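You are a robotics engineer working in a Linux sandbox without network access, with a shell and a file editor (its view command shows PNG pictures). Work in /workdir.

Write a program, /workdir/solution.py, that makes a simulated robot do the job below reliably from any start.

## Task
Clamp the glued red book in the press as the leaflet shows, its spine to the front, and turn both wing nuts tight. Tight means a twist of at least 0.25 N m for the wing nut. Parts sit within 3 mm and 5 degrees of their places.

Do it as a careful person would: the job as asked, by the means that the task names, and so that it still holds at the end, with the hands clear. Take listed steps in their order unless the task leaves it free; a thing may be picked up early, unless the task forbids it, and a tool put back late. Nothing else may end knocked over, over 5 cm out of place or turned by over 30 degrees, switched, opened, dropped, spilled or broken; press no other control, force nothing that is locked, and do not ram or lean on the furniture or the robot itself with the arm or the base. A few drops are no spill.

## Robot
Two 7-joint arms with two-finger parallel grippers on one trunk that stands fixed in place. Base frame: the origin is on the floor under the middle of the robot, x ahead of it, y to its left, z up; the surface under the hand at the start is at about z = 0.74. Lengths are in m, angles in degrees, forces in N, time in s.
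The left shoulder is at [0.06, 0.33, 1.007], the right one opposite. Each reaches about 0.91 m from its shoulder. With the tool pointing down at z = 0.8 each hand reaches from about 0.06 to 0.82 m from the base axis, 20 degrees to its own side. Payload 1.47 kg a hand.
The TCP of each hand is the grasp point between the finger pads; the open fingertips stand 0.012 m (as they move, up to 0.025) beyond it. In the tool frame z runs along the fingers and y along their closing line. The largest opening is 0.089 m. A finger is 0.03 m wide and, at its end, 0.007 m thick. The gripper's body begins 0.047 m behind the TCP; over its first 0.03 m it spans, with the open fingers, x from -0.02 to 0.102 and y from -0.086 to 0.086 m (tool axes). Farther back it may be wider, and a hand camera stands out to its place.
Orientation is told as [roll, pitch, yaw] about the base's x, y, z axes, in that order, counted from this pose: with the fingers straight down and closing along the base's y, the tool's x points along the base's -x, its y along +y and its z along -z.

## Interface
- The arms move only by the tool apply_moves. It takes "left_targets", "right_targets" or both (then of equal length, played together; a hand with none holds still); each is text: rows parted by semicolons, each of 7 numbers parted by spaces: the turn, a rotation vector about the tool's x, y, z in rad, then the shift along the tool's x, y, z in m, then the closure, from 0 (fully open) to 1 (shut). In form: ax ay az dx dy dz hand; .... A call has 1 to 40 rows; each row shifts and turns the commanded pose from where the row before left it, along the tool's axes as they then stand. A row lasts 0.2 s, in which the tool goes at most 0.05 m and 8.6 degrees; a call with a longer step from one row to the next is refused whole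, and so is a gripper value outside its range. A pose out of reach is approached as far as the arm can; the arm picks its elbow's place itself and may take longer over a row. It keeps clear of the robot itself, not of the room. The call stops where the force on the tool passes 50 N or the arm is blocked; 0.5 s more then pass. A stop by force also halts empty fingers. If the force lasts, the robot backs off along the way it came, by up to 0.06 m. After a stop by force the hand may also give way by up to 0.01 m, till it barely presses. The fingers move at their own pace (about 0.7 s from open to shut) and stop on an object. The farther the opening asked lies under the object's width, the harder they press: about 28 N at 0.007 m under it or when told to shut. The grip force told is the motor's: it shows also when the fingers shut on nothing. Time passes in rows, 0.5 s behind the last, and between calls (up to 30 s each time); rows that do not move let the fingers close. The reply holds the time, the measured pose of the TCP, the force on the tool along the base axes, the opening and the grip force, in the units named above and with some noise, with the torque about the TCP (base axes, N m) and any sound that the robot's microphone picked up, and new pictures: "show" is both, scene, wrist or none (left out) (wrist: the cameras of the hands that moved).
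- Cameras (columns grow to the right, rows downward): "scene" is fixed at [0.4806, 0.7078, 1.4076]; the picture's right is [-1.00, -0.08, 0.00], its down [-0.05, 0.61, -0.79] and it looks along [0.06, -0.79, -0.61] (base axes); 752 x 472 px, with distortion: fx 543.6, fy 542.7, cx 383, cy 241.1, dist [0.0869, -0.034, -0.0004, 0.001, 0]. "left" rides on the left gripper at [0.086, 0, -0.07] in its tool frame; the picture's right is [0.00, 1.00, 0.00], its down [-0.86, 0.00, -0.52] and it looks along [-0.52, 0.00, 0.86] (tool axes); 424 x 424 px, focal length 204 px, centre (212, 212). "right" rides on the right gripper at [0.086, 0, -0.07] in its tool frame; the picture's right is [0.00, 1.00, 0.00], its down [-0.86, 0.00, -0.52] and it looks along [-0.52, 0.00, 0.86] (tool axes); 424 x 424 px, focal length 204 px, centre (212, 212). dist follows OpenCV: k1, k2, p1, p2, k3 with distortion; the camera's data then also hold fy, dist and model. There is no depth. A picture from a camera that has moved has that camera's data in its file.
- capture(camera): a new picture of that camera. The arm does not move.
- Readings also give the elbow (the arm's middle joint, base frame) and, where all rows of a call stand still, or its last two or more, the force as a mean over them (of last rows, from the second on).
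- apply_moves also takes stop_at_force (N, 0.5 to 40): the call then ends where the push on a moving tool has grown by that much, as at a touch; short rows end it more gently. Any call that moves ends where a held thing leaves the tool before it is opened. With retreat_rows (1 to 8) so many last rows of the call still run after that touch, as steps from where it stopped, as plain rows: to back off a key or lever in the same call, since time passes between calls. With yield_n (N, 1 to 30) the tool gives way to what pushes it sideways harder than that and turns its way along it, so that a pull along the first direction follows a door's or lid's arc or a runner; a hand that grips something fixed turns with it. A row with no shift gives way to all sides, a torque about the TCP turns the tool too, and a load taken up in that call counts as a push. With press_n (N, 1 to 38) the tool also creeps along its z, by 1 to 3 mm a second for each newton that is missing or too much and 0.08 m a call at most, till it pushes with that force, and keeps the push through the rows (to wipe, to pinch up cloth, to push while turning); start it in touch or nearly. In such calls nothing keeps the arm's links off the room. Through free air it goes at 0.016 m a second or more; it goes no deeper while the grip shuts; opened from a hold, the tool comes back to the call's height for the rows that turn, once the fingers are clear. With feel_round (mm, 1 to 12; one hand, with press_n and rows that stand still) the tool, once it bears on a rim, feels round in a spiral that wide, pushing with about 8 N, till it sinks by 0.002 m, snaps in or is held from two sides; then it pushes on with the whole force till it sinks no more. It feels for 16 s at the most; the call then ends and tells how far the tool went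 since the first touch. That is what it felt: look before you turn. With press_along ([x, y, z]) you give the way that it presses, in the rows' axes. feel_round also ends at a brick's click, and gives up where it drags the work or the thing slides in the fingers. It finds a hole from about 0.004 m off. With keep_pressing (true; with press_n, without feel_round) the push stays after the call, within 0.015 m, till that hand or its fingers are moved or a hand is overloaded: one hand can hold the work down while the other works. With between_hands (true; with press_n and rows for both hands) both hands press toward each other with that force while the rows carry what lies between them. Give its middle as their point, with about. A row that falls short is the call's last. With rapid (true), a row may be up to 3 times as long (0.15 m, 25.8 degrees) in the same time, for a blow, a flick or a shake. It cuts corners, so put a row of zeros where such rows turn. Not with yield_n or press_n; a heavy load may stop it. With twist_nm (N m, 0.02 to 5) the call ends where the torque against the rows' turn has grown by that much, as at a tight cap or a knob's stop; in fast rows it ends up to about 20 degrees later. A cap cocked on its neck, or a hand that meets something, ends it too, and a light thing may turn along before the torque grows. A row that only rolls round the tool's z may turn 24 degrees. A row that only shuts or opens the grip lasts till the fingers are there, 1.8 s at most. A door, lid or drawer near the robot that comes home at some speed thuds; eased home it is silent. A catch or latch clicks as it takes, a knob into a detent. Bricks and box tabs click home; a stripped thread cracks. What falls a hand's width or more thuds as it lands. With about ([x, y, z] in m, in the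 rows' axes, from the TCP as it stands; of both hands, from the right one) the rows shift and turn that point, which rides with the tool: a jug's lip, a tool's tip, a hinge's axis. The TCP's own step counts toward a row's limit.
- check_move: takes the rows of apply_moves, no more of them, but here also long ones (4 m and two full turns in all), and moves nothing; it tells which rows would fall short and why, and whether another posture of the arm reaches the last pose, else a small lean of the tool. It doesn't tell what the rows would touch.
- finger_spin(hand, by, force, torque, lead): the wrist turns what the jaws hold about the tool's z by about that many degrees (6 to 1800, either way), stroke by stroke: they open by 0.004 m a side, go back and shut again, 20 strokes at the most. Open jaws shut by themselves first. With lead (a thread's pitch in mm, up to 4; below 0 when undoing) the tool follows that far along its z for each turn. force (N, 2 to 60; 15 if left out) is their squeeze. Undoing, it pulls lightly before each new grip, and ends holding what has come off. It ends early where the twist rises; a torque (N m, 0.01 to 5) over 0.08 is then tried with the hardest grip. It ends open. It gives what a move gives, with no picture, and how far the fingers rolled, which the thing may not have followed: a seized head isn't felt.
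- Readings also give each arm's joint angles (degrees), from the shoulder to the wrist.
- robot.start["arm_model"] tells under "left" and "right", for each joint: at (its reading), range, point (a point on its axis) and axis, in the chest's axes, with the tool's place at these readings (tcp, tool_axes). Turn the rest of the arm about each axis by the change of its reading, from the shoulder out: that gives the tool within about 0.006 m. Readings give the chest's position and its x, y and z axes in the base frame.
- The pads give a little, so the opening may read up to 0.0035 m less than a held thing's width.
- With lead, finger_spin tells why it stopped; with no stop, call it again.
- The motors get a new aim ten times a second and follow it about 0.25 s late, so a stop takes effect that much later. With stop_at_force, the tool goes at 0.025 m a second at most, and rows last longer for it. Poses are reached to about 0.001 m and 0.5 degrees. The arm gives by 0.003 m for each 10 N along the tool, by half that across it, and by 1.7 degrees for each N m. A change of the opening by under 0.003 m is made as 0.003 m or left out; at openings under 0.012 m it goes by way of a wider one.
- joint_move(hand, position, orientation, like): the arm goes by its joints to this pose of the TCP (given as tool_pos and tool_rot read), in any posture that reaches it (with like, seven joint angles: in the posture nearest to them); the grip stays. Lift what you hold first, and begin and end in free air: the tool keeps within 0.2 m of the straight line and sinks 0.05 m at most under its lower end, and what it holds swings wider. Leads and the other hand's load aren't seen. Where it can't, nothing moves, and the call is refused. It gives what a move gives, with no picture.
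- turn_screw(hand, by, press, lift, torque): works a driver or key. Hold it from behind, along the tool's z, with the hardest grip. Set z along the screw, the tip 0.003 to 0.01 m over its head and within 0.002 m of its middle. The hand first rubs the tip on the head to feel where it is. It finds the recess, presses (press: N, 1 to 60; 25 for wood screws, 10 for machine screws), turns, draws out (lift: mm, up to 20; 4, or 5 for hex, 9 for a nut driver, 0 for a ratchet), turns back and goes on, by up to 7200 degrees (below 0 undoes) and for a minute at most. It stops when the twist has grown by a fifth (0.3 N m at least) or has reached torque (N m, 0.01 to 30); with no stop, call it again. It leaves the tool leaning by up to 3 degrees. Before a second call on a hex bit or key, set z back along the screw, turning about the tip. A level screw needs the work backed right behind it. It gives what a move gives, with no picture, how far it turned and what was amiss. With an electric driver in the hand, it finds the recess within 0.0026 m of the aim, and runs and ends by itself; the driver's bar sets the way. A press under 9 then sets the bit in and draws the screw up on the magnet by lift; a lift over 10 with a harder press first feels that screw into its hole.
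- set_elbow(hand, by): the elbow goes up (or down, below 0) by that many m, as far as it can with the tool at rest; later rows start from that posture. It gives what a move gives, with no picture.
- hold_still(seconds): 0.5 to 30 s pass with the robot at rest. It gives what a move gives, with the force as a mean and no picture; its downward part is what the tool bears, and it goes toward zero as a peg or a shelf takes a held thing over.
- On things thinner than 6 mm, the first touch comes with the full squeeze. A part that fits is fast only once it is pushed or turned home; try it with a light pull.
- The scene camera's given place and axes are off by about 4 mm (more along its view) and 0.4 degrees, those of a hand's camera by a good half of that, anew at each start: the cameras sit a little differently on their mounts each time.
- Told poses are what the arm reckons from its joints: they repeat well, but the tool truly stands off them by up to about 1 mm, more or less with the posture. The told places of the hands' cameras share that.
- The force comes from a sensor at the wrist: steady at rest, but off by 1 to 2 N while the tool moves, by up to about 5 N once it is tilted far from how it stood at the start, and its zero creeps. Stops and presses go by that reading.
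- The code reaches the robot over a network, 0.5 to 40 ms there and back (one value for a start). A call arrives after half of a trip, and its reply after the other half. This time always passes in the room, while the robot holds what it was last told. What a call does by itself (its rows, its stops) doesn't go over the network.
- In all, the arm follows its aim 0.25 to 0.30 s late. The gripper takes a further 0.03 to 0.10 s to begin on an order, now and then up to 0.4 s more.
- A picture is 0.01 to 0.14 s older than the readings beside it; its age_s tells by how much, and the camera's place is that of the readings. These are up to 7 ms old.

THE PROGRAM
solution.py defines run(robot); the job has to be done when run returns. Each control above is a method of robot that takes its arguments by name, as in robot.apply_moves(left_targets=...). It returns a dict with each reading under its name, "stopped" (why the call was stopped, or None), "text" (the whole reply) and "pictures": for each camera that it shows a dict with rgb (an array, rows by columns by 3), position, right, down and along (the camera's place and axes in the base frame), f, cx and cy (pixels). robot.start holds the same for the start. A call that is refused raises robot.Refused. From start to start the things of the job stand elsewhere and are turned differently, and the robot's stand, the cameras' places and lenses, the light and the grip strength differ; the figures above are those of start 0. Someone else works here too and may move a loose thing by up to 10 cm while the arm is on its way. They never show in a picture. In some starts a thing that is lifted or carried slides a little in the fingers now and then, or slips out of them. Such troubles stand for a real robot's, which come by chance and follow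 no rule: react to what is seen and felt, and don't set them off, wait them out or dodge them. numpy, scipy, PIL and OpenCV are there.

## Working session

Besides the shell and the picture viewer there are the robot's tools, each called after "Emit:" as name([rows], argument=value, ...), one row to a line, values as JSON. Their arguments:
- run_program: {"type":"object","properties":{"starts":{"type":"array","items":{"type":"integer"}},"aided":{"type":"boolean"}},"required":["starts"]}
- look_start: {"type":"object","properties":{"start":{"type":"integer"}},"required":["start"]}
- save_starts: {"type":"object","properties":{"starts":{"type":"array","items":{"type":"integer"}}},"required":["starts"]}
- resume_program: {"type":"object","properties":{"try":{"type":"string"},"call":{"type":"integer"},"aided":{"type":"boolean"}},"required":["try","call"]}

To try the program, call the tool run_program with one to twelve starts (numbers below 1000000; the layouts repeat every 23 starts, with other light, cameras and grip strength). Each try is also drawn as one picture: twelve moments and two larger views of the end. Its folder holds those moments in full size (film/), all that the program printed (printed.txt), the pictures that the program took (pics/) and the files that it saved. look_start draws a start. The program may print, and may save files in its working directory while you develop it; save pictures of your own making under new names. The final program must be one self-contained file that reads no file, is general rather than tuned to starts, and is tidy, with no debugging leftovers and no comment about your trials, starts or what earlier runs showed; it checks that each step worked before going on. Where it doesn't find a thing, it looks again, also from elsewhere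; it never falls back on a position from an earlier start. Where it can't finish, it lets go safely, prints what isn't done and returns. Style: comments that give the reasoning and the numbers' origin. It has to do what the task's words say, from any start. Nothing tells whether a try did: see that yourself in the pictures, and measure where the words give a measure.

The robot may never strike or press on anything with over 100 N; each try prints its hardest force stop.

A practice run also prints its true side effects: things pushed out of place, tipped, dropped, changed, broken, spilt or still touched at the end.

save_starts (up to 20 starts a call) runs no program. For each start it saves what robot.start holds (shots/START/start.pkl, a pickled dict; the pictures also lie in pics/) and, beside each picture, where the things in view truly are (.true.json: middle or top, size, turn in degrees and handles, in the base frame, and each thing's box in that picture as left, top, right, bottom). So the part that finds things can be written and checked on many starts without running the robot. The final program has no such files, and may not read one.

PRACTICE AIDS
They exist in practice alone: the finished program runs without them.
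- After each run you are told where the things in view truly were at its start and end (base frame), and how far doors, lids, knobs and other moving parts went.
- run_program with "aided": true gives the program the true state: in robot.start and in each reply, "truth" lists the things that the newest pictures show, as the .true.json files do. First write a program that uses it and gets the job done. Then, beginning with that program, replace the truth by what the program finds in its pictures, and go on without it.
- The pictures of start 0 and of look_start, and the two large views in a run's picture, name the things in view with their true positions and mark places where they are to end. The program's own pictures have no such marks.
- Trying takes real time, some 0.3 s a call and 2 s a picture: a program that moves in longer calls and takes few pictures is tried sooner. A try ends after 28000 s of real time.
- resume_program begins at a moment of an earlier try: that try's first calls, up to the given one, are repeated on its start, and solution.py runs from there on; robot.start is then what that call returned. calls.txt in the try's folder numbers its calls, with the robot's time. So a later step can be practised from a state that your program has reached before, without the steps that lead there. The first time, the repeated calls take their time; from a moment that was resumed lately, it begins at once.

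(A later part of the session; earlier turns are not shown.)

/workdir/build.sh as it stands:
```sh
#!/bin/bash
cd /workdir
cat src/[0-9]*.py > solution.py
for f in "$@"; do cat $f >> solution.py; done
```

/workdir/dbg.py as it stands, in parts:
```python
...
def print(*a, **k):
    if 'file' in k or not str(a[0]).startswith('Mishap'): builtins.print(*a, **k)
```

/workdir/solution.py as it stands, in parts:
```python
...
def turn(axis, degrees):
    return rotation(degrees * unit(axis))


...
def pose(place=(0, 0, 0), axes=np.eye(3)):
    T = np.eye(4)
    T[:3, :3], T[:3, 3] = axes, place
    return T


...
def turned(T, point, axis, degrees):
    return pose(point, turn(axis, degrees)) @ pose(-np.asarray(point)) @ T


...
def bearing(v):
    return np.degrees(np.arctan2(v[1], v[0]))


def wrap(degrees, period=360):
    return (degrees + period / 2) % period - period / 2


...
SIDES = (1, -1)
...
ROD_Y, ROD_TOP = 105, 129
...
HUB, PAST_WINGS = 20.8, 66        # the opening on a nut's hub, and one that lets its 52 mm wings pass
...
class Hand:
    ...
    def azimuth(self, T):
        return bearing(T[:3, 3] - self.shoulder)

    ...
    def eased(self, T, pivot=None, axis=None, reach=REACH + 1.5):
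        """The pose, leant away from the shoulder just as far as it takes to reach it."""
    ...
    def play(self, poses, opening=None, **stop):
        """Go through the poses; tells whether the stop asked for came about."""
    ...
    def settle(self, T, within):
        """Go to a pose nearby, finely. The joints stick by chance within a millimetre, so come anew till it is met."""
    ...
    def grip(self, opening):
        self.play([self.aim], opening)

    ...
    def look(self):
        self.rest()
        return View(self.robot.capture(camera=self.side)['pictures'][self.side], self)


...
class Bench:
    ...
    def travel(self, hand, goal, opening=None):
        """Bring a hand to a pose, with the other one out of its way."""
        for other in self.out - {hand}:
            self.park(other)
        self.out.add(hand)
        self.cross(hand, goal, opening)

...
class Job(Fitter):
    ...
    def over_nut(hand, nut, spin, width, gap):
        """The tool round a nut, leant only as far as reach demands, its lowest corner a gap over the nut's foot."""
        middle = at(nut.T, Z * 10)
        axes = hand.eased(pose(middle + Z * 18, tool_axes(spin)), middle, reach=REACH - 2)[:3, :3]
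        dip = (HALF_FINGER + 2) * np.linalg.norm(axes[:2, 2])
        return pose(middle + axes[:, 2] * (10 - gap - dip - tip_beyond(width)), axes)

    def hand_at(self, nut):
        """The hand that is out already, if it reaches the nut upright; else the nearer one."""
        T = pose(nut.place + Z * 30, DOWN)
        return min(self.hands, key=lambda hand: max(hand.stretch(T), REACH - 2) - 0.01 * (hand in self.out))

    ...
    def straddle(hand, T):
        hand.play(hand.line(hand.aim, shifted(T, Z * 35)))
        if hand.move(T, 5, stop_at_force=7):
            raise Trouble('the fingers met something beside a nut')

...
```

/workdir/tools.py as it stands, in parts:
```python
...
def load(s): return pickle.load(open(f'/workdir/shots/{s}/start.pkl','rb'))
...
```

View /workdir/runs/052_start343/film.png

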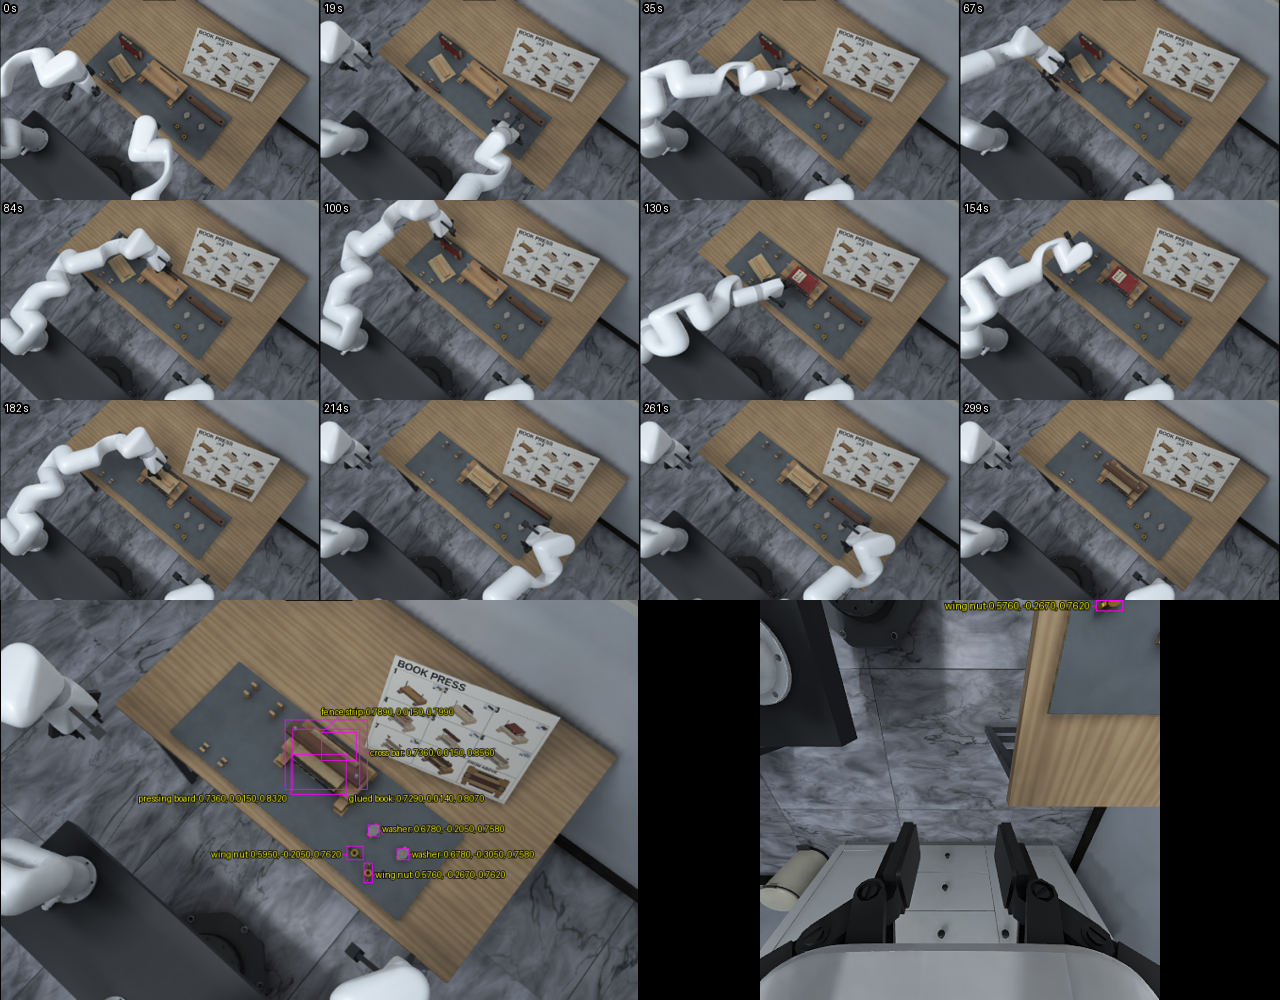

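```bash
cd /workdir; cp -r src src_053; ./build.sh; python3 -m pyflakes solution.py 2>&1 | head; grep -n -i -E "trial[s ]|start [0-9]|run [0-9]|debug|TODO" solution.py | grep '#' ; cat src/30_vision.py
```

```text
python3.13: No module named pyflakes
# ---------------------------------------------------------------------------- pictures

# Each material's hue (degrees), saturation and lightness, in logarithms against the grey mat.
TINTS = {'beech': ((-66, -41), (0.17, 0.58), (-0.55, 9)),
         'walnut': ((-44, -16), (0.15, 0.68), (-9, 0.12)),
         'red': ((-20, 15), (0.55, 9), (-9, 9)),
         'brass': ((-88, -60), (0.48, 9), (-9, 9)),
         'mat': ((-999, 999), (-9, 0.13), (-0.9, 9))}


class View:
    """A picture of a hand's camera, with the place it was taken from."""

    def __init__(self, picture, hand):
        axes = np.array([picture['right'], picture['down'], picture['along']]).T
        self.told = hand.base @ pose(np.array(picture['position']) * 1000, Rotation.from_matrix(axes).as_matrix())
        self.hand = hand
        self.gripper = Thing('hand', hand_shape(round(hand.width), False), hand.T)
        self.focal = picture['f']
        self.centre = np.array([picture['cx'], picture['cy']]) - 0.5
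        self.rgb = cv2.GaussianBlur(picture['rgb'].astype(np.float32), (0, 0), 0.6)
        self.size = self.rgb.shape[0]
        self.free = cv2.dilate(self.outline([self.gripper]), np.ones((5, 5), np.uint8)) == 0
        # Mat, floor and gripper are all grey, which undoes the camera's exposure and cast.
        log = np.log(self.rgb + 8)
        grey = log[(abs(log[..., 0] - log[..., 2] + 0.11) < 0.22) & (log[..., 1] > 4) & self.free]
        red, green, blue = np.moveaxis(log - (np.median(grey, 0) if len(grey) > 500 else (4.49, 4.57, 4.6)), 2, 0)
        self.colour = np.degrees(np.arctan2(blue - green, red - green)), np.hypot(blue - green, red - green), green
        self.maps = {}

    def likeness(self, stuff):
        """How much each pixel looks like a material, from 0 to 1."""
        if stuff not in self.maps:
            ramps = [np.clip(np.minimum(v - lo, hi - v) / soft + 0.5, 0, 1)
                     for v, (lo, hi), soft in zip(self.colour, TINTS[stuff], (7, 0.1, 0.3))]
            self.maps[stuff] = np.prod(ramps, axis=0).astype(np.float32)
        return self.maps[stuff]

    @property
    def camera(self):
        return self.told @ self.hand.mount

    def project(self, points):
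        c = at(inv(self.camera), points)
        return c[:, :2] / np.maximum(c[:, 2:], 1) * self.focal + self.centre

    def outline(self, things):
        """Mask of the pixels that these things cover."""
        mask = np.zeros((self.size, self.size), np.uint8)
        for thing in things:
            T = inv(self.camera) @ thing.T
            for solid in thing.shape.solids:
                ends = at(T, [e[:2] for e in solid.edges])
                ends = np.vstack([ends, ends[:, ::-1]])
                a, b = ends[ends[:, 0, 2] > 5].transpose(1, 0, 2)
                if len(a):
                    # Edges that pass the camera are cut off just before it.
                    cut = a + (b - a) * np.minimum(1, (a[:, 2:] - 5) / np.maximum(a[:, 2:] - b[:, 2:], 1e-9))
                    px = (cut[:, :2] / cut[:, 2:] * self.focal + self.centre) * 8
                    cv2.fillConvexPoly(mask, cv2.convexHull(px.round().astype(np.int32)), 1, shift=3)
        return mask

    def has_colour_of(self, thing):
        """Whether the thing's material shows where it should; a washer only mirrors what is round it."""
        stuff, covered = thing.shape.main_stuff, (self.outline([thing]) > 0) & self.free
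        return covered.any() and (stuff is None or self.likeness(stuff)[covered].mean() > 0.2)

    def edges_of(self, thing, others):
        """The points of a thing's edges that should show, and which of them are on its outline."""
        shape, eye = thing.shape, self.camera[:3, 3]
        sight = unit(at(inv(thing.T), eye) - shape.points)
        a, b = (shape.face_a * sight).sum(1), (shape.face_b * sight).sum(1)
        rim = (a > 0) ^ (b > 0)
        # A crease beside a face seen edge on is too near the next edge to be told from it.
        index = np.flatnonzero(rim | shape.crease & (np.minimum(a, b) > 0.2))
        points = at(thing.T, shape.points[index])
        px = self.project(points).round().astype(int)
        ok = ((px > 5) & (px < self.size - 6)).all(1) & (at(inv(self.camera), points)[:, 2] > 25)
        ok[ok] = self.free[px[ok, 1], px[ok, 0]] | ~self.gripper.hides(points[ok], eye, 1)
        for other in {thing, *others}:
            ok[ok] = ~other.hides(points[ok], eye, -0.2)
        return index[ok], rim[index[ok]]

    def match(self, thing, index, rim, reach):
        """Look across each edge, up to reach pixels, for where it lies in the picture.

        Gives the points, the pixels they are off by, how those change as a point moves, and which were found.
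        """
        shape, R = thing.shape, thing.T[:3, :3]
        points = at(thing.T, shape.points[index])
        px = self.project(points)
        slope = np.stack([self.project(points + e * 0.01) - px for e in (X, Y, Z)], axis=2) / 0.01
        along = unit(np.einsum('nij,nj->ni', slope, shape.tangents[index] @ R.T))
        across = along[:, ::-1] * [1, -1]
        gain = np.einsum('ni,nij->nj', across, slope)
        outward = np.where((gain * ((shape.face_a + shape.face_b)[index] @ R.T)).sum(1) < 0, -1, 1)[:, None]
        across, gain = across * outward, gain * outward

        steps = np.arange(-reach - 2, reach + 2.01, 0.5)
        grid = (px[:, None, None] + steps[:, None, None] * across[:, None, None] +
                np.array([-1, 0, 1])[:, None] * along[:, None, None]).astype(np.float32).reshape(len(px), -1, 2)

        def profile(image):
            return cv2.remap(image, grid, None, cv2.INTER_CUBIC).reshape(len(px), len(steps), 3, -1).mean(2)

        rgb = profile(self.rgb)
        step = np.linalg.norm(rgb[:, 2:] - rgb[:, :-2], axis=2)
        before, here, after = step[:, 2:-4], step[:, 3:-3], step[:, 4:-2]
        contrast = here / (rgb[:, 4:-4].mean(2) + 40)
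        score = np.sqrt(contrast) * np.exp(-0.5 * (steps[4:-4] / (0.6 * reach)) ** 2)
        score *= (here > before) & (here >= after) & (contrast > 0.035)
        for stuff in TINTS.keys() & set(shape.stuff[index]):
            # On its outline the thing's own material should end.
            like = profile(self.likeness(stuff))[..., 0]
            chosen = rim & (shape.stuff[index] == stuff)
            score[chosen] *= np.exp(like[:, :-8] - like[:, 8:])[chosen]
        best = np.arange(len(px)), score.argmax(1)
        bend = np.minimum(before[best] - 2 * here[best] + after[best], -1e-6)
        miss = steps[4:-4][best[1]] + 0.25 * (before[best] - after[best]) / bend
        return points, miss, gain, score[best] > 0


def fit(views, free, others, reaches=(6, 4, 2.5, 2), hands=()):
    """Move things until their edges lie on those in the pictures; gives the share of each thing's that do.

    free tells for each thing how far it may be off: three shifts and three turns in its own axes.
    The mounts of the cameras of the given hands are fitted along with them.
    """
    things = list(free)
    start = [t.T for t in things] + [h.mount for h in hands]
    spread = np.concatenate([*free.values(), *[(2.5, 2.5, 5, 0.25, 0.25, 0.25)] * len(hands)])
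    moved = np.zeros(len(spread))
    for reach in reaches:
        rows, misses = [np.zeros((0, len(spread)))], [[]]
        owner, seen = [[]], np.zeros(len(things))
        for view, (i, thing) in itertools.product(views, enumerate(things)):
            index, rim = view.edges_of(thing, [*things, *others])
            seen[i] += len(index)
            if not len(index):
                continue
            points, miss, gain, found = view.match(thing, index, rim, reach)
            J = np.zeros((len(points), len(spread)))
            cameras = [(len(things) + k, view.camera, -1) for k, h in enumerate(hands) if h is view.hand]
            for k, T, sign in [(i, thing.T, 1), *cameras]:
                lever = np.radians(np.cross(points - T[:3, 3], gain))
                J[:, 6 * k:6 * k + 6] = sign * np.c_[gain @ T[:3, :3], lever @ T[:3, :3]]
            rows.append(J[found])
            misses.append(miss[found])
            owner.append(np.full(found.sum(), i))
        J, miss, owner = np.vstack(rows), np.concatenate(misses), np.concatenate(owner)
        change = np.zeros(len(spread))
        for _ in range(8):
            # Neighbouring points err alike, so each counts as if it were good to a pixel only.
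            weight = 1 / (1 + ((miss - J @ change) / (reach / 5)) ** 2)
            change = np.linalg.solve(J.T @ (J * weight[:, None]) + np.diag(spread ** -2.0),
                                     J.T @ (weight * miss) - moved / spread ** 2)
        moved += change
        poses = [T @ pose_of(m) for T, m in zip(start, moved.reshape(-1, 6))]
        for thing, T in zip(things, poses):
            thing.T = T
        for hand, T in zip(hands, poses[len(things):]):
            hand.mount = T
    close = abs(miss - J @ change) < 0.9
    return [(close & (owner == i)).sum() / (seen[i] + 4) for i in range(len(things))]


def search(view, shape, height, xs, ys, others, yaws, count=3):
    """The likeliest poses, best first, of a shape that stands at a height anywhere in xs by ys.

    The picture is mapped onto a level plane through the thing. There a shift of the thing is
    nearly a shift of its outline, so one correlation tries all places of a tile for one yaw.
    """
    cell = 1.25 if shape.radius < 40 else 3.0
    eye, level = view.camera[:3, 3], height + shape.middle[2]
    half = int((shape.radius * 1.15 + 12) / cell)
    stuffs = TINTS.keys() & {s.stuff for s in shape.solids}
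    like = np.max([view.likeness(s) for s in stuffs], axis=0) - 0.5 if stuffs else 0 * view.rgb[..., 0]
    open_ = (view.free & (view.outline(others) == 0)).astype(np.float32)

    def template(middle, yaw):
        T = pose((*middle, height), turn(Z, yaw))

        def flat(points):
            d = at(T, points) - eye
            return (eye[:2] + d[:, :2] * (level - eye[2]) / d[:, 2:] - middle) / cell + half

        body = np.zeros((2 * half + 1,) * 2, np.uint8)
        for solid in shape.solids:
            cv2.fillConvexPoly(body, cv2.convexHull((flat(solid.corners) * 8).astype(np.int32)), 1, shift=3)
        border = cv2.dilate(body, None, iterations=4) - body
        sight = at(inv(T), eye) - shape.points
        a, b = (shape.face_a * sight).sum(1) > 0, (shape.face_b * sight).sum(1) > 0
        shows = (a ^ b) | (a & b & shape.crease)
        px = flat(shape.points[shows])
        way = unit(flat(shape.points[shows] + shape.tangents[shows]) - px) @ [1, 1j]
        lines = np.zeros(body.shape, complex)
        np.add.at(lines, tuple(np.clip(px.round().astype(int), 0, 2 * half).T[::-1]), -way ** 2 / len(px))
        return np.dstack([body / body.sum() - border / border.sum(), lines.real, lines.imag]).astype(np.float32)

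    def tile(middle, span, yaws):
        slide = int(span / cell)
        ticks = np.arange(-half - slide, half + slide + 1) * cell
        gx, gy = np.meshgrid(middle[0] + ticks, middle[1] + ticks)
        grid = view.project(np.c_[gx.ravel(), gy.ravel(), np.full(gx.size, level)])
        grid = grid.astype(np.float32).reshape(*gx.shape, 2)
        shown, tint, rgb = (cv2.remap(im, grid, None, cv2.INTER_LINEAR) for im in (open_, like, view.rgb))
        if (shown * (tint >= 0))[half:-half, half:-half].sum() < 10:
            return
        # Edges go in by twice their direction, so that it doesn't matter which side is the lighter.
        slope = sum((cv2.Sobel(c, -1, 1, 0) + 1j * cv2.Sobel(c, -1, 0, 1)) ** 2 for c in cv2.split(np.log(rgb + 40)))
        slope = slope / (abs(slope) + 0.25) * cv2.erode(shown, None)
        image = np.dstack([tint * shown, slope.real, slope.imag]).astype(np.float32)
        for yaw in yaws:
            score = cv2.matchTemplate(image, template(middle, yaw), cv2.TM_CCORR)
            for _ in range(count):
                _, top, _, spot = cv2.minMaxLoc(score)
                yield top, middle + (np.array(spot) - slide) * cell, yaw
                cv2.circle(score, spot, int(18 / cell), -1, -1)

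    def best_of(found):
        best = []
        for f in sorted(found, key=lambda f: -f[0]):
            if len(best) < count and all(np.linalg.norm(f[1] - b[1]) > 18 for b in best):
                best.append(f)
        return best

    middles = itertools.product(*[np.linspace(*r, 2 * int(np.ceil(np.ptp(r) / 100)) + 1)[1::2] for r in (xs, ys)])
    best = best_of(f for middle in middles for f in tile(np.array(middle), 50, yaws))
    # The outline of a tall thing changes across a tile, so each find is tried again in a tile of its own.
    for _ in range(2):
        best = best_of(best + [f for _, middle, _ in best for f in tile(middle, 18, yaws)])
    return [(score, pose((*middle, height), turn(Z, yaw))) for score, middle, yaw in best]
```

Emit:
run_program(starts=[400,401,402,403,404,405,406,407,408,409])

```text
start 400: the program ran to its end; ended at 733 s after 476 calls; force stops 0; side effects: none; picture: runs/053_start400/film.png
truly, at the start (base frame, m): fence strip middle [0.486, 0.147, 0.765], turned -44.0 degrees; glued book middle [0.725, 0.235, 0.803], turned 0.0 degrees; pressing board middle [0.587, 0.305, 0.762], turned -67.0 degrees; cross bar middle [0.738, -0.343, 0.76], turned 88.0 degrees; washer middle [0.628, -0.255, 0.758], turned -90.0 degrees; washer middle [0.628, -0.355, 0.758], turned -90.0 degrees; wing nut middle [0.555, -0.32, 0.762], turned 26.0 degrees; wing nut middle [0.56, -0.401, 0.762], turned 159.0 degrees; press kit board middle [0.63, -0.035, 0.759], turned -90.0 degrees; book press bed middle [0.685, -0.035, 0.814], turned -90.0 degrees
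truly, at the end (base frame, m): fence strip middle [0.739, -0.036, 0.799], turned -90.0 degrees; glued book middle [0.68, -0.035, 0.807], turned -83.0 degrees; pressing board middle [0.687, -0.036, 0.832], turned -90.0 degrees; cross bar middle [0.687, -0.035, 0.856], turned 90.0 degrees; washer middle [0.686, -0.14, 0.868], turned -87.0 degrees; washer middle [0.686, 0.07, 0.868], turned -58.0 degrees; wing nut middle [0.685, -0.14, 0.882], turned -132.0 degrees; wing nut middle [0.686, 0.07, 0.882], turned 149.0 degrees
The book is clamped and both wing nuts are tight.

start 401: the program ran to its end; ended at 619 s after 415 calls; force stops 0; side effects: none; picture: runs/053_start401/film.png
truly, at the start (base frame, m): fence strip middle [0.458, 0.235, 0.765], turned -90.0 degrees; glued book middle [0.675, 0.235, 0.803], turned 0.0 degrees; pressing board middle [0.539, 0.213, 0.762], turned 87.0 degrees; cross bar middle [0.66, -0.37, 0.76], turned -99.0 degrees; washer middle [0.578, -0.255, 0.758], turned -90.0 degrees; washer middle [0.578, -0.355, 0.758], turned -90.0 degrees; wing nut middle [0.483, -0.217, 0.762], turned 83.0 degrees; wing nut middle [0.477, -0.32, 0.762], turned 98.0 degrees; press kit board middle [0.58, -0.035, 0.759], turned -90.0 degrees; book press bed middle [0.635, -0.035, 0.814], turned -90.0 degrees
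truly, at the end (base frame, m): fence strip middle [0.688, -0.036, 0.799], turned -90.0 degrees; glued book middle [0.629, -0.035, 0.807], turned -81.0 degrees; pressing board middle [0.635, -0.036, 0.832], turned 90.0 degrees; cross bar middle [0.635, -0.035, 0.856], turned -90.0 degrees; washer middle [0.634, 0.069, 0.868], turned -66.0 degrees; washer middle [0.635, -0.141, 0.868], turned -72.0 degrees; wing nut middle [0.635, 0.07, 0.882], turned -25.0 degrees; wing nut middle [0.634, -0.14, 0.882], turned 119.0 degrees
The book is clamped and both wing nuts are tight.

start 402: the program ran to its end; ended at 711 s after 465 calls; force stops 0; side effects: none; picture: runs/053_start402/film.png
truly, at the start (base frame, m): fence strip middle [0.508, 0.335, 0.765], turned -90.0 degrees; glued book middle [0.725, 0.335, 0.803], turned 0.0 degrees; pressing board middle [0.605, 0.335, 0.762], turned -90.0 degrees; cross bar middle [0.694, -0.288, 0.76], turned -91.0 degrees; washer middle [0.628, -0.155, 0.758], turned -90.0 degrees; washer middle [0.628, -0.255, 0.758], turned -90.0 degrees; wing nut middle [0.545, -0.155, 0.762], turned -90.0 degrees; wing nut middle [0.538, -0.234, 0.762], turned -54.0 degrees; press kit board middle [0.63, 0.065, 0.759], turned -90.0 degrees
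truly, at the end (base frame, m): fence strip middle [0.74, 0.065, 0.799], turned 90.0 degrees; glued book middle [0.682, 0.066, 0.807], turned -86.0 degrees; pressing board middle [0.687, 0.066, 0.832], turned 90.0 degrees; cross bar middle [0.687, 0.066, 0.856], turned -90.0 degrees; washer middle [0.687, 0.171, 0.868], turned -70.0 degrees; washer middle [0.687, -0.04, 0.868], turned -77.0 degrees; wing nut middle [0.686, -0.039, 0.882], turned 94.0 degrees; wing nut middle [0.686, 0.171, 0.882], turned -61.0 degrees
The book is clamped and both wing nuts are tight.

start 403: the program ran to its end; ended at 650 s after 413 calls; force stops 0; side effects: none; picture: runs/053_start403/film.png
truly, at the start (base frame, m): fence strip middle [0.508, 0.285, 0.765], turned -90.0 degrees; glued book middle [0.725, 0.285, 0.803], turned 0.0 degrees; pressing board middle [0.62, 0.34, 0.762], turned 69.0 degrees; cross bar middle [0.705, -0.292, 0.76], turned 78.0 degrees; washer middle [0.628, -0.205, 0.758], turned -90.0 degrees; washer middle [0.628, -0.305, 0.758], turned -90.0 degrees; wing nut middle [0.529, -0.224, 0.762], turned -108.0 degrees; wing nut middle [0.545, -0.389, 0.762], turned -149.0 degrees; press kit board middle [0.63, 0.015, 0.759], turned -90.0 degrees; book press bed middle [0.685, 0.015, 0.814], turned -90.0 degrees
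truly, at the end (base frame, m): fence strip middle [0.738, 0.014, 0.799], turned -90.0 degrees; glued book middle [0.68, 0.014, 0.807], turned -65.0 degrees; pressing board middle [0.686, 0.013, 0.832], turned -90.0 degrees; cross bar middle [0.684, 0.014, 0.856], turned 90.0 degrees; washer middle [0.685, 0.119, 0.868], turned -70.0 degrees; washer middle [0.684, -0.091, 0.868], turned -70.0 degrees; wing nut middle [0.684, -0.09, 0.882], turned 70.0 degrees; wing nut middle [0.685, 0.12, 0.882], turned 152.0 degrees
The book is clamped and both wing nuts are tight.

start 404: the program ran to its end; ended at 708 s after 478 calls; force stops 0; side effects: none; picture: runs/053_start404/film.png
truly, at the start (base frame, m): fence strip middle [0.489, 0.345, 0.765], turned -116.0 degrees; glued book middle [0.725, 0.285, 0.803], turned 0.0 degrees; pressing board middle [0.605, 0.285, 0.762], turned -90.0 degrees; cross bar middle [0.715, -0.265, 0.76], turned -90.0 degrees; washer middle [0.628, -0.205, 0.758], turned -90.0 degrees; washer middle [0.628, -0.305, 0.758], turned -90.0 degrees; wing nut middle [0.544, -0.166, 0.762], turned -67.0 degrees; wing nut middle [0.541, -0.375, 0.762], turned -31.0 degrees; press kit board middle [0.63, 0.015, 0.759], turned -90.0 degrees; book press bed middle [0.685, 0.015, 0.814], turned -90.0 degrees
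truly, at the end (base frame, m): fence strip middle [0.739, 0.015, 0.799], turned 90.0 degrees; glued book middle [0.68, 0.015, 0.807], turned 84.0 degrees; pressing board middle [0.686, 0.015, 0.832], turned -90.0 degrees; cross bar middle [0.686, 0.015, 0.856], turned -90.0 degrees; washer middle [0.686, 0.119, 0.868], turned -70.0 degrees; washer middle [0.684, -0.091, 0.869], turned 161.0 degrees; wing nut middle [0.686, -0.09, 0.882], turned 13.0 degrees; wing nut middle [0.686, 0.12, 0.882], turned -107.0 degrees
The book is clamped and both wing nuts are tight.

start 405: the program ran to its end; ended at 604 s after 385 calls; force stops 0; side effects: none; picture: runs/053_start405/film.png
truly, at the start (base frame, m): fence strip middle [0.495, 0.361, 0.765], turned 66.0 degrees; glued book middle [0.725, 0.285, 0.803], turned 0.0 degrees; pressing board middle [0.619, 0.253, 0.762], turned -122.0 degrees; cross bar middle [0.715, -0.265, 0.76], turned -90.0 degrees; washer middle [0.628, -0.205, 0.758], turned -90.0 degrees; washer middle [0.628, -0.305, 0.758], turned -90.0 degrees; wing nut middle [0.55, -0.27, 0.762], turned 155.0 degrees; wing nut middle [0.528, -0.37, 0.762], turned -166.0 degrees; press kit board middle [0.63, 0.015, 0.759], turned -90.0 degrees; book press bed middle [0.685, 0.015, 0.814], turned -90.0 degrees
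truly, at the end (base frame, m): fence strip middle [0.738, 0.014, 0.799], turned -90.0 degrees; glued book middle [0.678, 0.016, 0.807], turned -76.0 degrees; pressing board middle [0.685, 0.014, 0.832], turned 90.0 degrees; cross bar middle [0.685, 0.016, 0.856], turned -90.0 degrees; washer middle [0.685, 0.12, 0.868], turned -70.0 degrees; washer middle [0.684, -0.09, 0.868], turned -68.0 degrees; wing nut middle [0.685, 0.12, 0.882], turned 155.0 degrees; wing nut middle [0.684, -0.09, 0.882], turned 126.0 degrees
The book is clamped and both wing nuts are tight.

start 406: the program ran to its end; ended at 634 s after 404 calls; force stops 0; side effects: none; picture: runs/053_start406/film.png
truly, at the start (base frame, m): fence strip middle [0.473, 0.393, 0.756], turned -90.0 degrees; glued book middle [0.725, 0.335, 0.803], turned 0.0 degrees; pressing board middle [0.611, 0.301, 0.762], turned -78.0 degrees; cross bar middle [0.715, -0.215, 0.76], turned -90.0 degrees; washer middle [0.628, -0.155, 0.758], turned -90.0 degrees; washer middle [0.628, -0.255, 0.758], turned -90.0 degrees; wing nut middle [0.573, -0.149, 0.762], turned -25.0 degrees; wing nut middle [0.559, -0.311, 0.762], turned 120.0 degrees; press kit board middle [0.63, 0.065, 0.759], turned -90.0 degrees; book press bed middle [0.685, 0.065, 0.814], turned -90.0 degrees
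truly, at the end (base frame, m): fence strip middle [0.738, 0.064, 0.799], turned 89.0 degrees; glued book middle [0.68, 0.066, 0.807], turned -76.0 degrees; pressing board middle [0.686, 0.064, 0.832], turned -90.0 degrees; cross bar middle [0.686, 0.066, 0.856], turned -90.0 degrees; washer middle [0.686, 0.17, 0.868], turned -69.0 degrees; washer middle [0.684, -0.04, 0.868], turned -77.0 degrees; wing nut middle [0.686, 0.17, 0.882], turned -82.0 degrees; wing nut middle [0.684, -0.04, 0.882], turned 133.0 degrees
The book is clamped and both wing nuts are tight.

start 407: the program ran to its end; ended at 718 s after 471 calls; force stops 0; side effects: none; picture: runs/053_start407/film.png
truly, at the start (base frame, m): fence strip middle [0.631, 0.138, 0.765], turned 4.0 degrees; glued book middle [0.725, 0.235, 0.803], turned 0.0 degrees; pressing board middle [0.609, 0.303, 0.762], turned 78.0 degrees; cross bar middle [0.715, -0.315, 0.76], turned -90.0 degrees; washer middle [0.628, -0.255, 0.758], turned -90.0 degrees; washer middle [0.628, -0.355, 0.758], turned -90.0 degrees; wing nut middle [0.545, -0.217, 0.762], turned -128.0 degrees; wing nut middle [0.527, -0.411, 0.762], turned -5.0 degrees; press kit board middle [0.63, -0.035, 0.759], turned -90.0 degrees; book press bed middle [0.685, -0.035, 0.814], turned -90.0 degrees
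truly, at the end (base frame, m): fence strip middle [0.739, -0.036, 0.799], turned -90.0 degrees; glued book middle [0.68, -0.037, 0.807], turned 87.0 degrees; pressing board middle [0.686, -0.036, 0.832], turned -90.0 degrees; cross bar middle [0.686, -0.035, 0.856], turned -90.0 degrees; washer middle [0.685, 0.07, 0.868], turned -70.0 degrees; washer middle [0.685, -0.14, 0.868], turned -75.0 degrees; wing nut middle [0.685, -0.14, 0.882], turned 92.0 degrees; wing nut middle [0.686, 0.07, 0.882], turned -64.0 degrees
Mishap: the wing nut slipped out of the fingers
Mishap: the wing nut lay awkwardly and is set down anew
The book is clamped and both wing nuts are tight.

start 408: the program ran to its end; ended at 634 s after 410 calls; force stops 0; side effects: none; picture: runs/053_start408/film.png
truly, at the start (base frame, m): fence strip middle [0.449, 0.401, 0.765], turned -46.0 degrees; glued book middle [0.675, 0.385, 0.803], turned 0.0 degrees; pressing board middle [0.555, 0.385, 0.762], turned -90.0 degrees; cross bar middle [0.495, 0.122, 0.76], turned 85.0 degrees; washer middle [0.578, -0.105, 0.758], turned -90.0 degrees; washer middle [0.578, -0.205, 0.758], turned -90.0 degrees; wing nut middle [0.512, -0.06, 0.762], turned -94.0 degrees; wing nut middle [0.503, -0.247, 0.762], turned -52.0 degrees; book press bed middle [0.635, 0.115, 0.814], turned -90.0 degrees; press kit board middle [0.58, 0.115, 0.759], turned -90.0 degrees; book press leaflet middle [0.882, -0.155, 0.873], turned -83.0 degrees
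truly, at the end (base frame, m): fence strip middle [0.689, 0.115, 0.799], turned -90.0 degrees; glued book middle [0.631, 0.116, 0.807], turned -66.0 degrees; pressing board middle [0.636, 0.115, 0.832], turned 90.0 degrees; cross bar middle [0.635, 0.116, 0.856], turned 90.0 degrees; washer middle [0.636, 0.22, 0.868], turned -64.0 degrees; washer middle [0.635, 0.01, 0.868], turned -77.0 degrees; wing nut middle [0.635, 0.01, 0.882], turned 143.0 degrees; wing nut middle [0.636, 0.22, 0.882], turned -77.0 degrees
Mishap: the fingers met something beside the pressing board
The book is clamped and both wing nuts are tight.

start 409: the program ran to its end; ended at 785 s after 537 calls; force stops 0; side effects: none; picture: runs/053_start409/film.png
truly, at the start (base frame, m): fence strip middle [0.597, 0.246, 0.765], turned 32.0 degrees; glued book middle [0.775, 0.335, 0.803], turned 0.0 degrees; pressing board middle [0.656, 0.428, 0.762], turned 91.0 degrees; cross bar middle [0.765, -0.215, 0.76], turned -90.0 degrees; washer middle [0.678, -0.155, 0.758], turned -90.0 degrees; washer middle [0.678, -0.255, 0.758], turned -90.0 degrees; wing nut middle [0.595, -0.155, 0.762], turned -90.0 degrees; wing nut middle [0.585, -0.242, 0.762], turned -179.0 degrees; press kit board middle [0.68, 0.065, 0.759], turned -90.0 degrees; book press bed middle [0.735, 0.065, 0.814], turned -90.0 degrees
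truly, at the end (base frame, m): fence strip middle [0.787, 0.064, 0.799], turned -90.0 degrees; glued book middle [0.728, 0.063, 0.807], turned 84.0 degrees; pressing board middle [0.735, 0.065, 0.832], turned 90.0 degrees; cross bar middle [0.734, 0.065, 0.856], turned -91.0 degrees; washer middle [0.732, -0.041, 0.869], turned 56.0 degrees; washer middle [0.734, 0.17, 0.868], turned -64.0 degrees; wing nut middle [0.733, -0.04, 0.883], turned -56.0 degrees; wing nut middle [0.735, 0.17, 0.882], turned -2.0 degrees
Mishap: the fence slipped out of the fingers
Mishap: the pressing board slipped out of the fingers
Mishap: the pressing board lay awkwardly and is set down anew
The book is clamped and both wing nuts are tight.
```

```bash
cd /workdir; ls runs/053_start409 runs/053_start409/film; ls runs/053_start409/pics | tail -8; tail -30 runs/053_start409/calls.txt | cut -c1-200; cat runs/053_start409/printed.txt
```

```text
runs/053_start409:
calls.txt
film
film.png
pics
printed.txt
solution.py

runs/053_start409/film:
00_0s.png
01_36s.png
02_71s.png
03_114s.png
04_144s.png
05_203s.png
06_254s.png
07_351s.png
08_433s.png
09_599s.png
10_701s.png
11_785s.png
397_right.json
397_right.png
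446_right.json
446_right.png
560_left.json
560_left.png
574_right.json
574_right.png
508 744.2 s apply_moves
509 745.2 s hold_still
510 745.3 s capture
511 746.0 s apply_moves
512 748.2 s apply_moves
513 749.7 s apply_moves
514 750.8 s apply_moves
515 752.3 s apply_moves
516 753.4 s apply_moves
517 754.6 s apply_moves
518 755.7 s apply_moves
519 756.8 s apply_moves
520 759.5 s joint_move
521 762.3 s joint_move
522 763.2 s apply_moves
523 764.2 s hold_still
524 764.3 s capture
525 767.8 s apply_moves
526 769.9 s apply_moves
527 771.4 s apply_moves
528 772.6 s apply_moves
529 774.0 s apply_moves
530 775.1 s apply_moves
531 776.2 s apply_moves
532 777.4 s apply_moves
533 778.5 s apply_moves
534 779.6 s apply_moves
535 781.2 s apply_moves
536 782.6 s apply_moves
537 785.3 s joint_move
Mishap: the fence slipped out of the fingers
Mishap: the pressing board slipped out of the fingers
Mishap: the pressing board lay awkwardly and is set down anew
The book is clamped and both wing nuts are tight.
```

View /workdir/runs/053_start409/film.png

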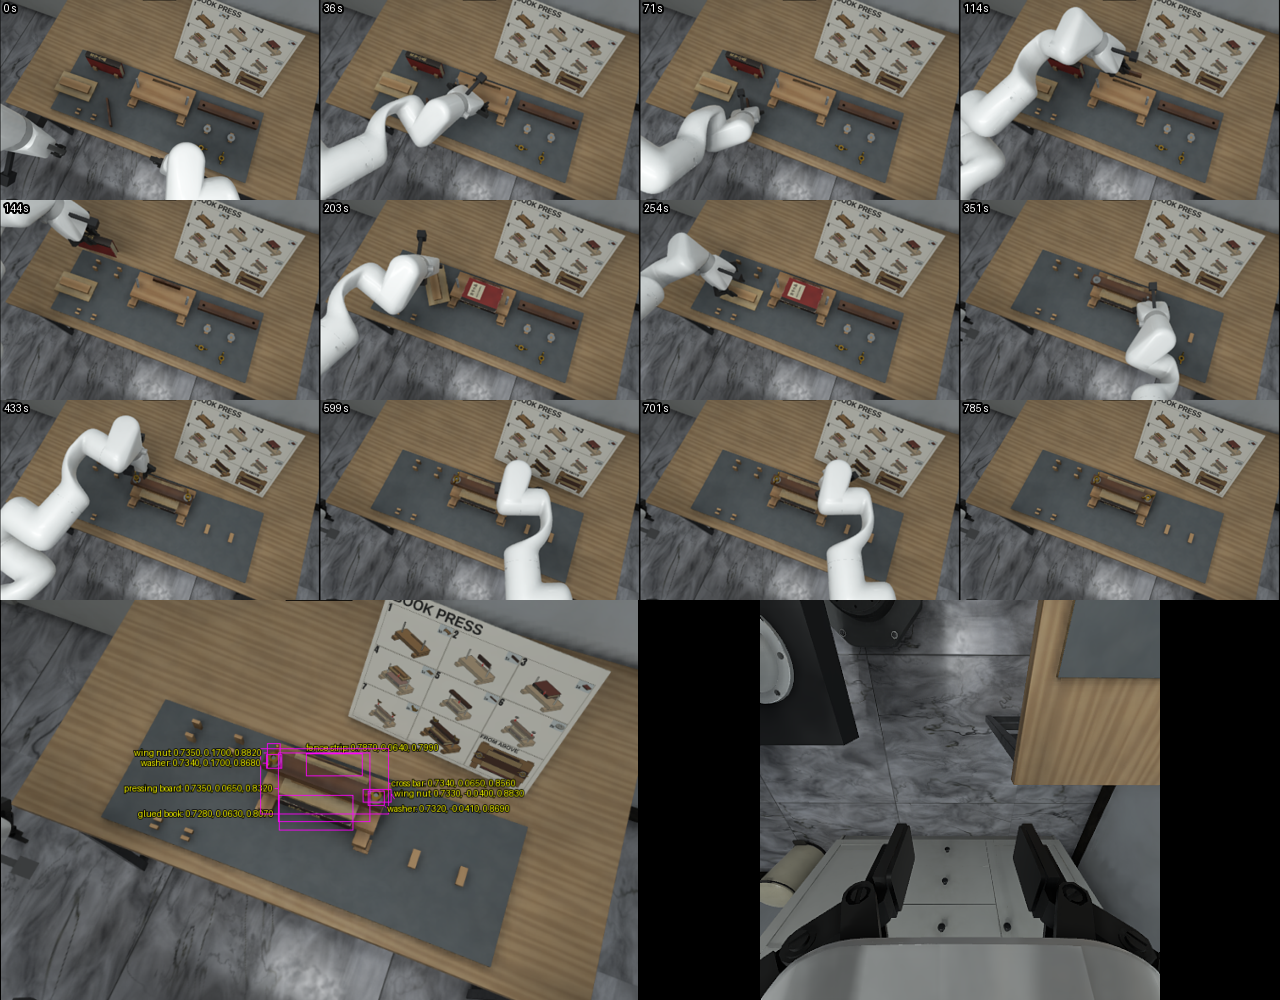

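```bash
cd /workdir; for r in 404 409 405; do echo "## $r"; awk '{printf "%s", ($4=="capture")?" C"$1"@"int($2)"\n":($4=="joint_move")?"J":($4=="hold_still")?"":"."}' runs/053_start$r/calls.txt | tail -14; echo; done; ls runs/053_start409/pics | grep png | tr '\n' ' '; cat x_tell.py | head -30
```

```text
## 404
.J. C187@274
. C190@278
..J. C196@287
........ C206@298
.J. C211@305
. C214@309
..J. C220@319
....... C229@329
.JJ. C235@337
..................................................JJ. C290@438
..........................................J. C336@522
...............................................................................................................JJ. C452@665
.........JJ. C466@689
...........J
## 409
.J. C248@366
. C251@370
..J. C257@378
........ C267@390
.J. C272@396
. C275@400
...J. C282@410
......... C293@422
.JJ. C299@431
..................................................JJ. C354@530
..........................................J. C400@610
.........................................................................................................JJ. C510@745
.........JJ. C524@764
............J
## 405
.J. C181@275
. C184@279
..J. C190@288
......... C201@300
.J. C206@307
. C209@311
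..J. C215@320
....... C224@330
.JJ. C230@339
..............................................JJ. C281@429
..............................................J. C331@516
................JJ. C352@551
...............JJ. C372@583
............J
000_left.png 000_right.png 000_scene.png 006_right.png 011_right.png 016_right.png 020_right.png 024_right.png 030_left.png 035_left.png 039_left.png 042_left.png 046_left.png 051_left.png 055_left.png 066_left.png 070_left.png 073_left.png 078_left.png 082_left.png 089_left.png 101_left.png 107_left.png 110_left.png 117_left.png 134_left.png 136_left.png 142_left.png 146_left.png 150_left.png 161_left.png 164_left.png 168_left.png 173_left.png 176_left.png 192_left.png 195_left.png 202_left.png 208_left.png 215_right.png 218_right.png 224_right.png 232_right.png 237_right.png 241_right.png 247_right.png 256_right.png 261_right.png 264_right.png 271_right.png 279_right.png 284_right.png 288_right.png 294_right.png 305_right.png 310_right.png 313_right.png 321_right.png 332_right.png 338_left.png 397_right.png 446_right.png 560_left.png 574_right.png def _tell(job,hand,tag,name='wing nut'):
    hand.look(); tr=[u for u in _S['truth'] if u['name']==_NAMES.get(name,name)]
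    u=min(tr,key=lambda u:np.linalg.norm(np.array(u['centre'])*1e3-hand.T[:3,3]),default=None)
    log('>>>',tag,u and (np.array(u['centre'])*1e3-job.kit.place,u['tilt'],u['yaw'],u['foot_top_z']), 'w %.1f lean %.0f'%(hand.width,np.degrees(np.arcsin(hand.T[2,0]))))
_pd=Fitter.put_down
def _pdn(job,hand):
    name=hand.load.name; lg=job.let_go; _tell(job,hand,'lifted',name)
    def let_go(h): _tell(job,h,'low',name); lg(h); _tell(job,h,'end',name)
    job.let_go=let_go
    def put_down(): _pd(job,hand)
    try: put_down()
    finally: del job.let_go
Fitter.put_down=_pdn
_rs=Job.survey
def _sv(s):
    _rs(s)
    for p in s.parts:
        if p not in s.seats: p.T=None
Job.survey=_sv
```

```bash
cd /workdir; ls runs/053_start404/pics | grep png | tail -8 | tr '\n' ' '; python3 - <<'E'
import cv2,numpy as np,glob
ims=[]
for r in ('409','404'):
    fs=sorted(glob.glob(f'runs/053_start{r}/pics/*right.png'))[-4:]
    row=[]
    for f in fs:
        im=cv2.imread(f)[::-1,::-1]
        row.append(cv2.putText(cv2.resize(im[60:300,92:332],None,fx=2,fy=2,interpolation=cv2.INTER_CUBIC),f[-13:],(5,20),0,.6,(0,255,255),1))
    ims.append(np.hstack(row))
cv2.imwrite('v/a.png',np.vstack(ims))
E
```

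```text
248_right.png 255_right.png 264_right.png 271_left.png 331_right.png 380_right.png 500_left.png 515_right.png 
```

View /workdir/v/a.png

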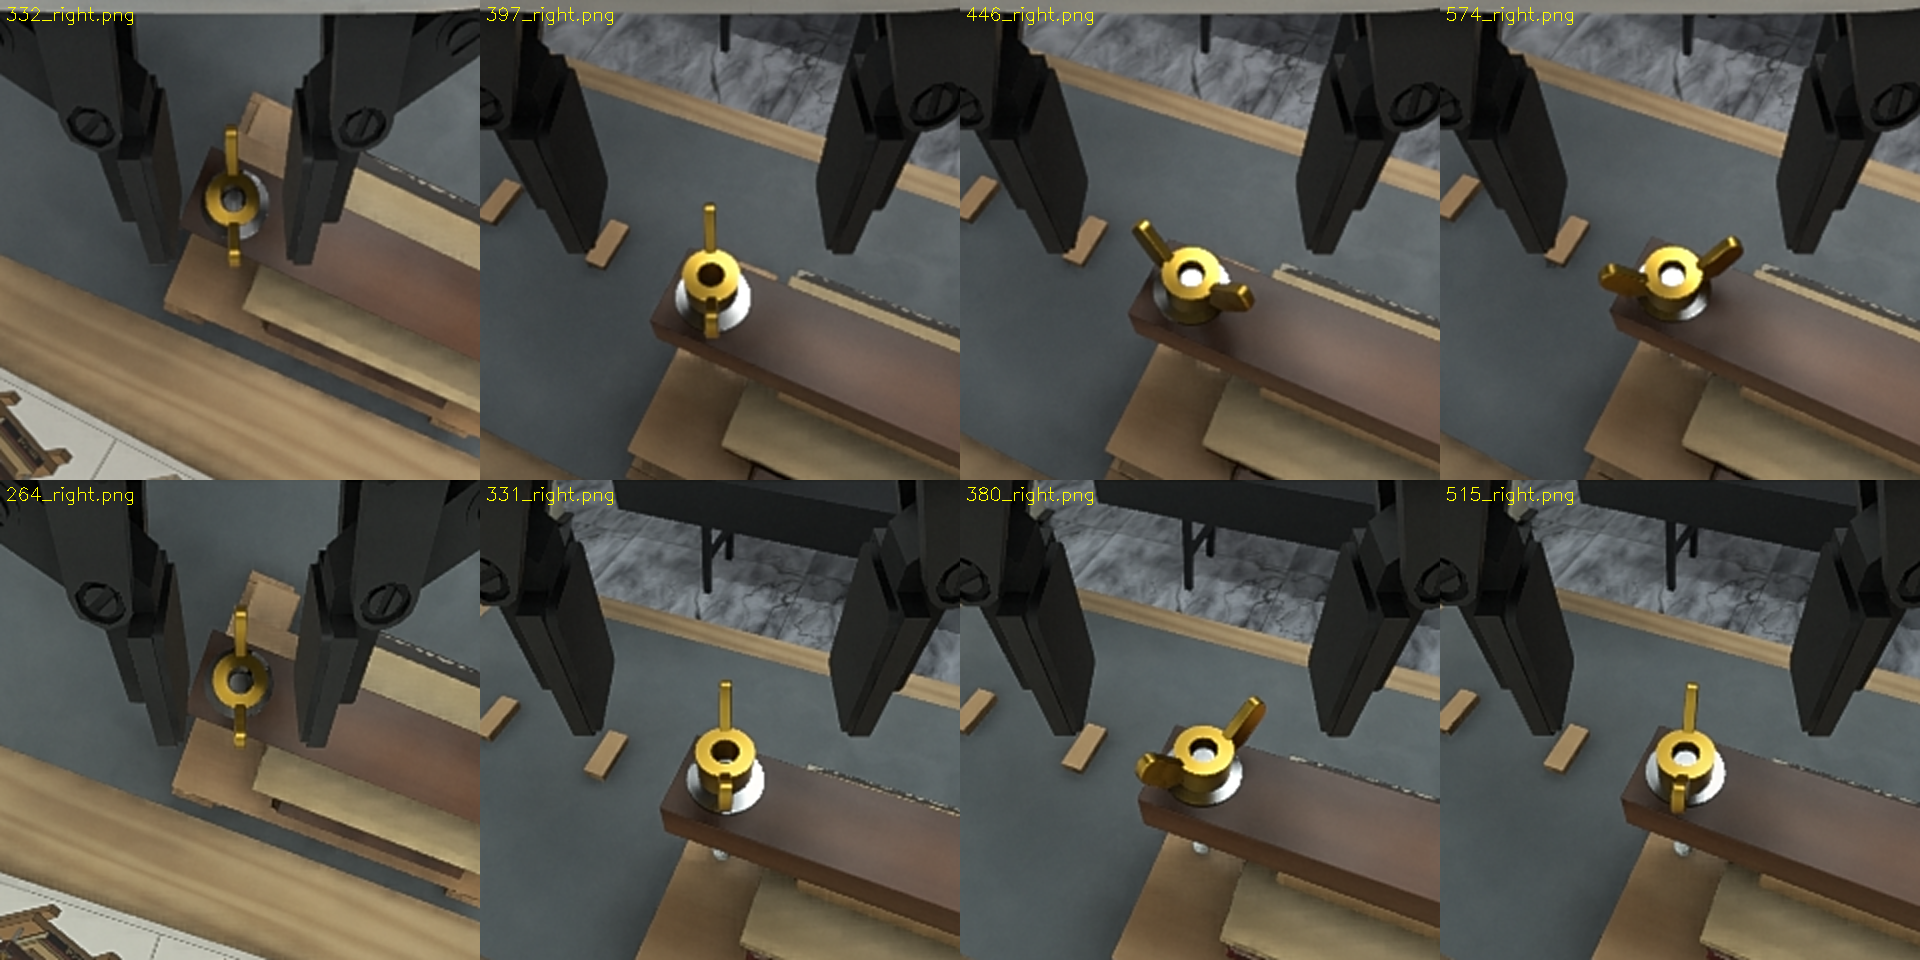

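```bash
cd /workdir; grep -n -A22 "def true_things" dev.py | cut -c1-200; python3 -c "
import json;d=json.load(open('shots/0/pics/000_scene.true.json'));print([u for u in (d if isinstance(d,list) else d['things']) if 'nut' in u['name']][0])"
```

```text
14:def true_things(s):
15-    b=tools.bedxy(s)*1e3;out=[Thing('kit',KIT,pose(b)),Thing('bed',BED,pose(b))]
16-    for t in tools.truth(s%23):
17-        c=np.array(t['centre'])*1e3;z=t['foot_top_z'][0]*1e3;n=t['name']
18-        sh={'fence strip':FENCE,'glued book':BOOK,'pressing board':BOARD,'cross bar':BAR,'washer':WASHER,'wing nut':NUT}.get(n)
19-        if sh is None: continue
20-        yaw=t['yaw']+(90 if sh in(FENCE,BOARD,BAR,NUT) else 0);T=pose((c[0],c[1],z),turn(Z,yaw))
21-        if sh is FENCE and t['foot_top_z'][1]*1e3-z<12: T=pose(c,turn(Z,yaw)@turn(Y,90))@pose((0,0,-16))
22-        out.append(Thing(n.split()[0 if sh is FENCE else -1],sh,T))
23-    return out
24-def overlay(v,things,k=2,crop=None):
25-    im=cv2.resize(v.raw,None,fx=k,fy=k,interpolation=cv2.INTER_CUBIC);eye=v.camera[:3,3]
26-    for t in things:
27-        if t.T is None: continue
28-        sh=t.shape;P=at(t.T,sh.points);d=unit(at(inv(t.T),eye)-sh.points);a=(sh.face_a*d).sum(1)>0;b=(sh.face_b*d).sum(1)>0
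29-        ok=((a^b)|(a&b&sh.crease))&(at(inv(v.camera),P)[:,2]>10)
30-        for o in things:
31-            if o.T is not None: ok&=~o.hides(P,eye,-.15)
32-        for u in v.project(P[ok]): cv2.circle(im,tuple(((u+.5)*k-.5).round().astype(int)),1,(0,255,0) if t.name!='hand' else (0,255,255),-1)
33-    im=im[::-1,::-1]
34-    return (im[crop[1]*k:crop[3]*k,crop[0]*k:crop[2]*k] if crop else im).copy()
35-def grid(ims,out,cols):
36-    while len(ims)%cols: ims.append(ims[0]*0)
{'name': 'wing nut', 'centre': [0.55, -0.269, 0.762], 'size': [0.052, 0.021, 0.025], 'yaw': 118.0, 'tilt': 0, 'foot_top_z': [0.749, 0.774], 'box': [382, 189, 393, 206]}
```

```bash
cd /workdir; cp solution.py solution_053.py; cat > x_check.py <<'E'
def _check(job):
    job.out=set(); job.kit.T=job.bed.T=pose((*_BED,749))
    for side,nut in zip(SIDES,job.nuts):
        nut.T=job.bed.T@pose((0,side*ROD_Y,120)); hand=job.hand_at(nut)
        def truth():
            job.travel(hand, job.over_nut(hand, nut, hand.azimuth(nut.T) + 180, PAST_WINGS, 40), PAST_WINGS); hand.look()
            u=min((u for u in _S['truth'] if u['name']=='wing nut'),key=lambda u:np.linalg.norm(np.array(u['centre'])*1e3-nut.place))
            nut.T=pose((*np.array(u['centre'][:2])*1e3,u['foot_top_z'][0]*1e3),turn(Z,u['yaw']+90)); return u['yaw']
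        print(side,'yaw at end',truth())
        for target in (0.27,0.37,0.6):
            middle=hand.azimuth(nut.T)+180
            spin = middle + 35 + wrap(bearing(nut.T[:3, 1]) - 15 - middle - 35, 180)
            T = turned(job.over_nut(hand, nut, spin - 20, HUB, 3), nut.place, Z, 20)
            job.straddle(hand,T); hand.settle(T,0.5); slack=hand.torque[2]; hand.grip(0); begun=hand.T; seen=[]
            for d in np.arange(6,70,1.5):
                hand.play([hand.eased(turned(begun,nut.place,Z,-d))]*3); seen.append(abs(hand.torque[2]-slack))
                if seen[-1]>target: break
            hand.grip(PAST_WINGS)
            print(side,'twist %.2f'%seen[-1],'tool',d,'yaw',truth())
Job.work=_check
E
./build.sh dbg.py x_check.py; echo "_BED=(734.3,65)" >> solution.py
```

```text
(no output)
```

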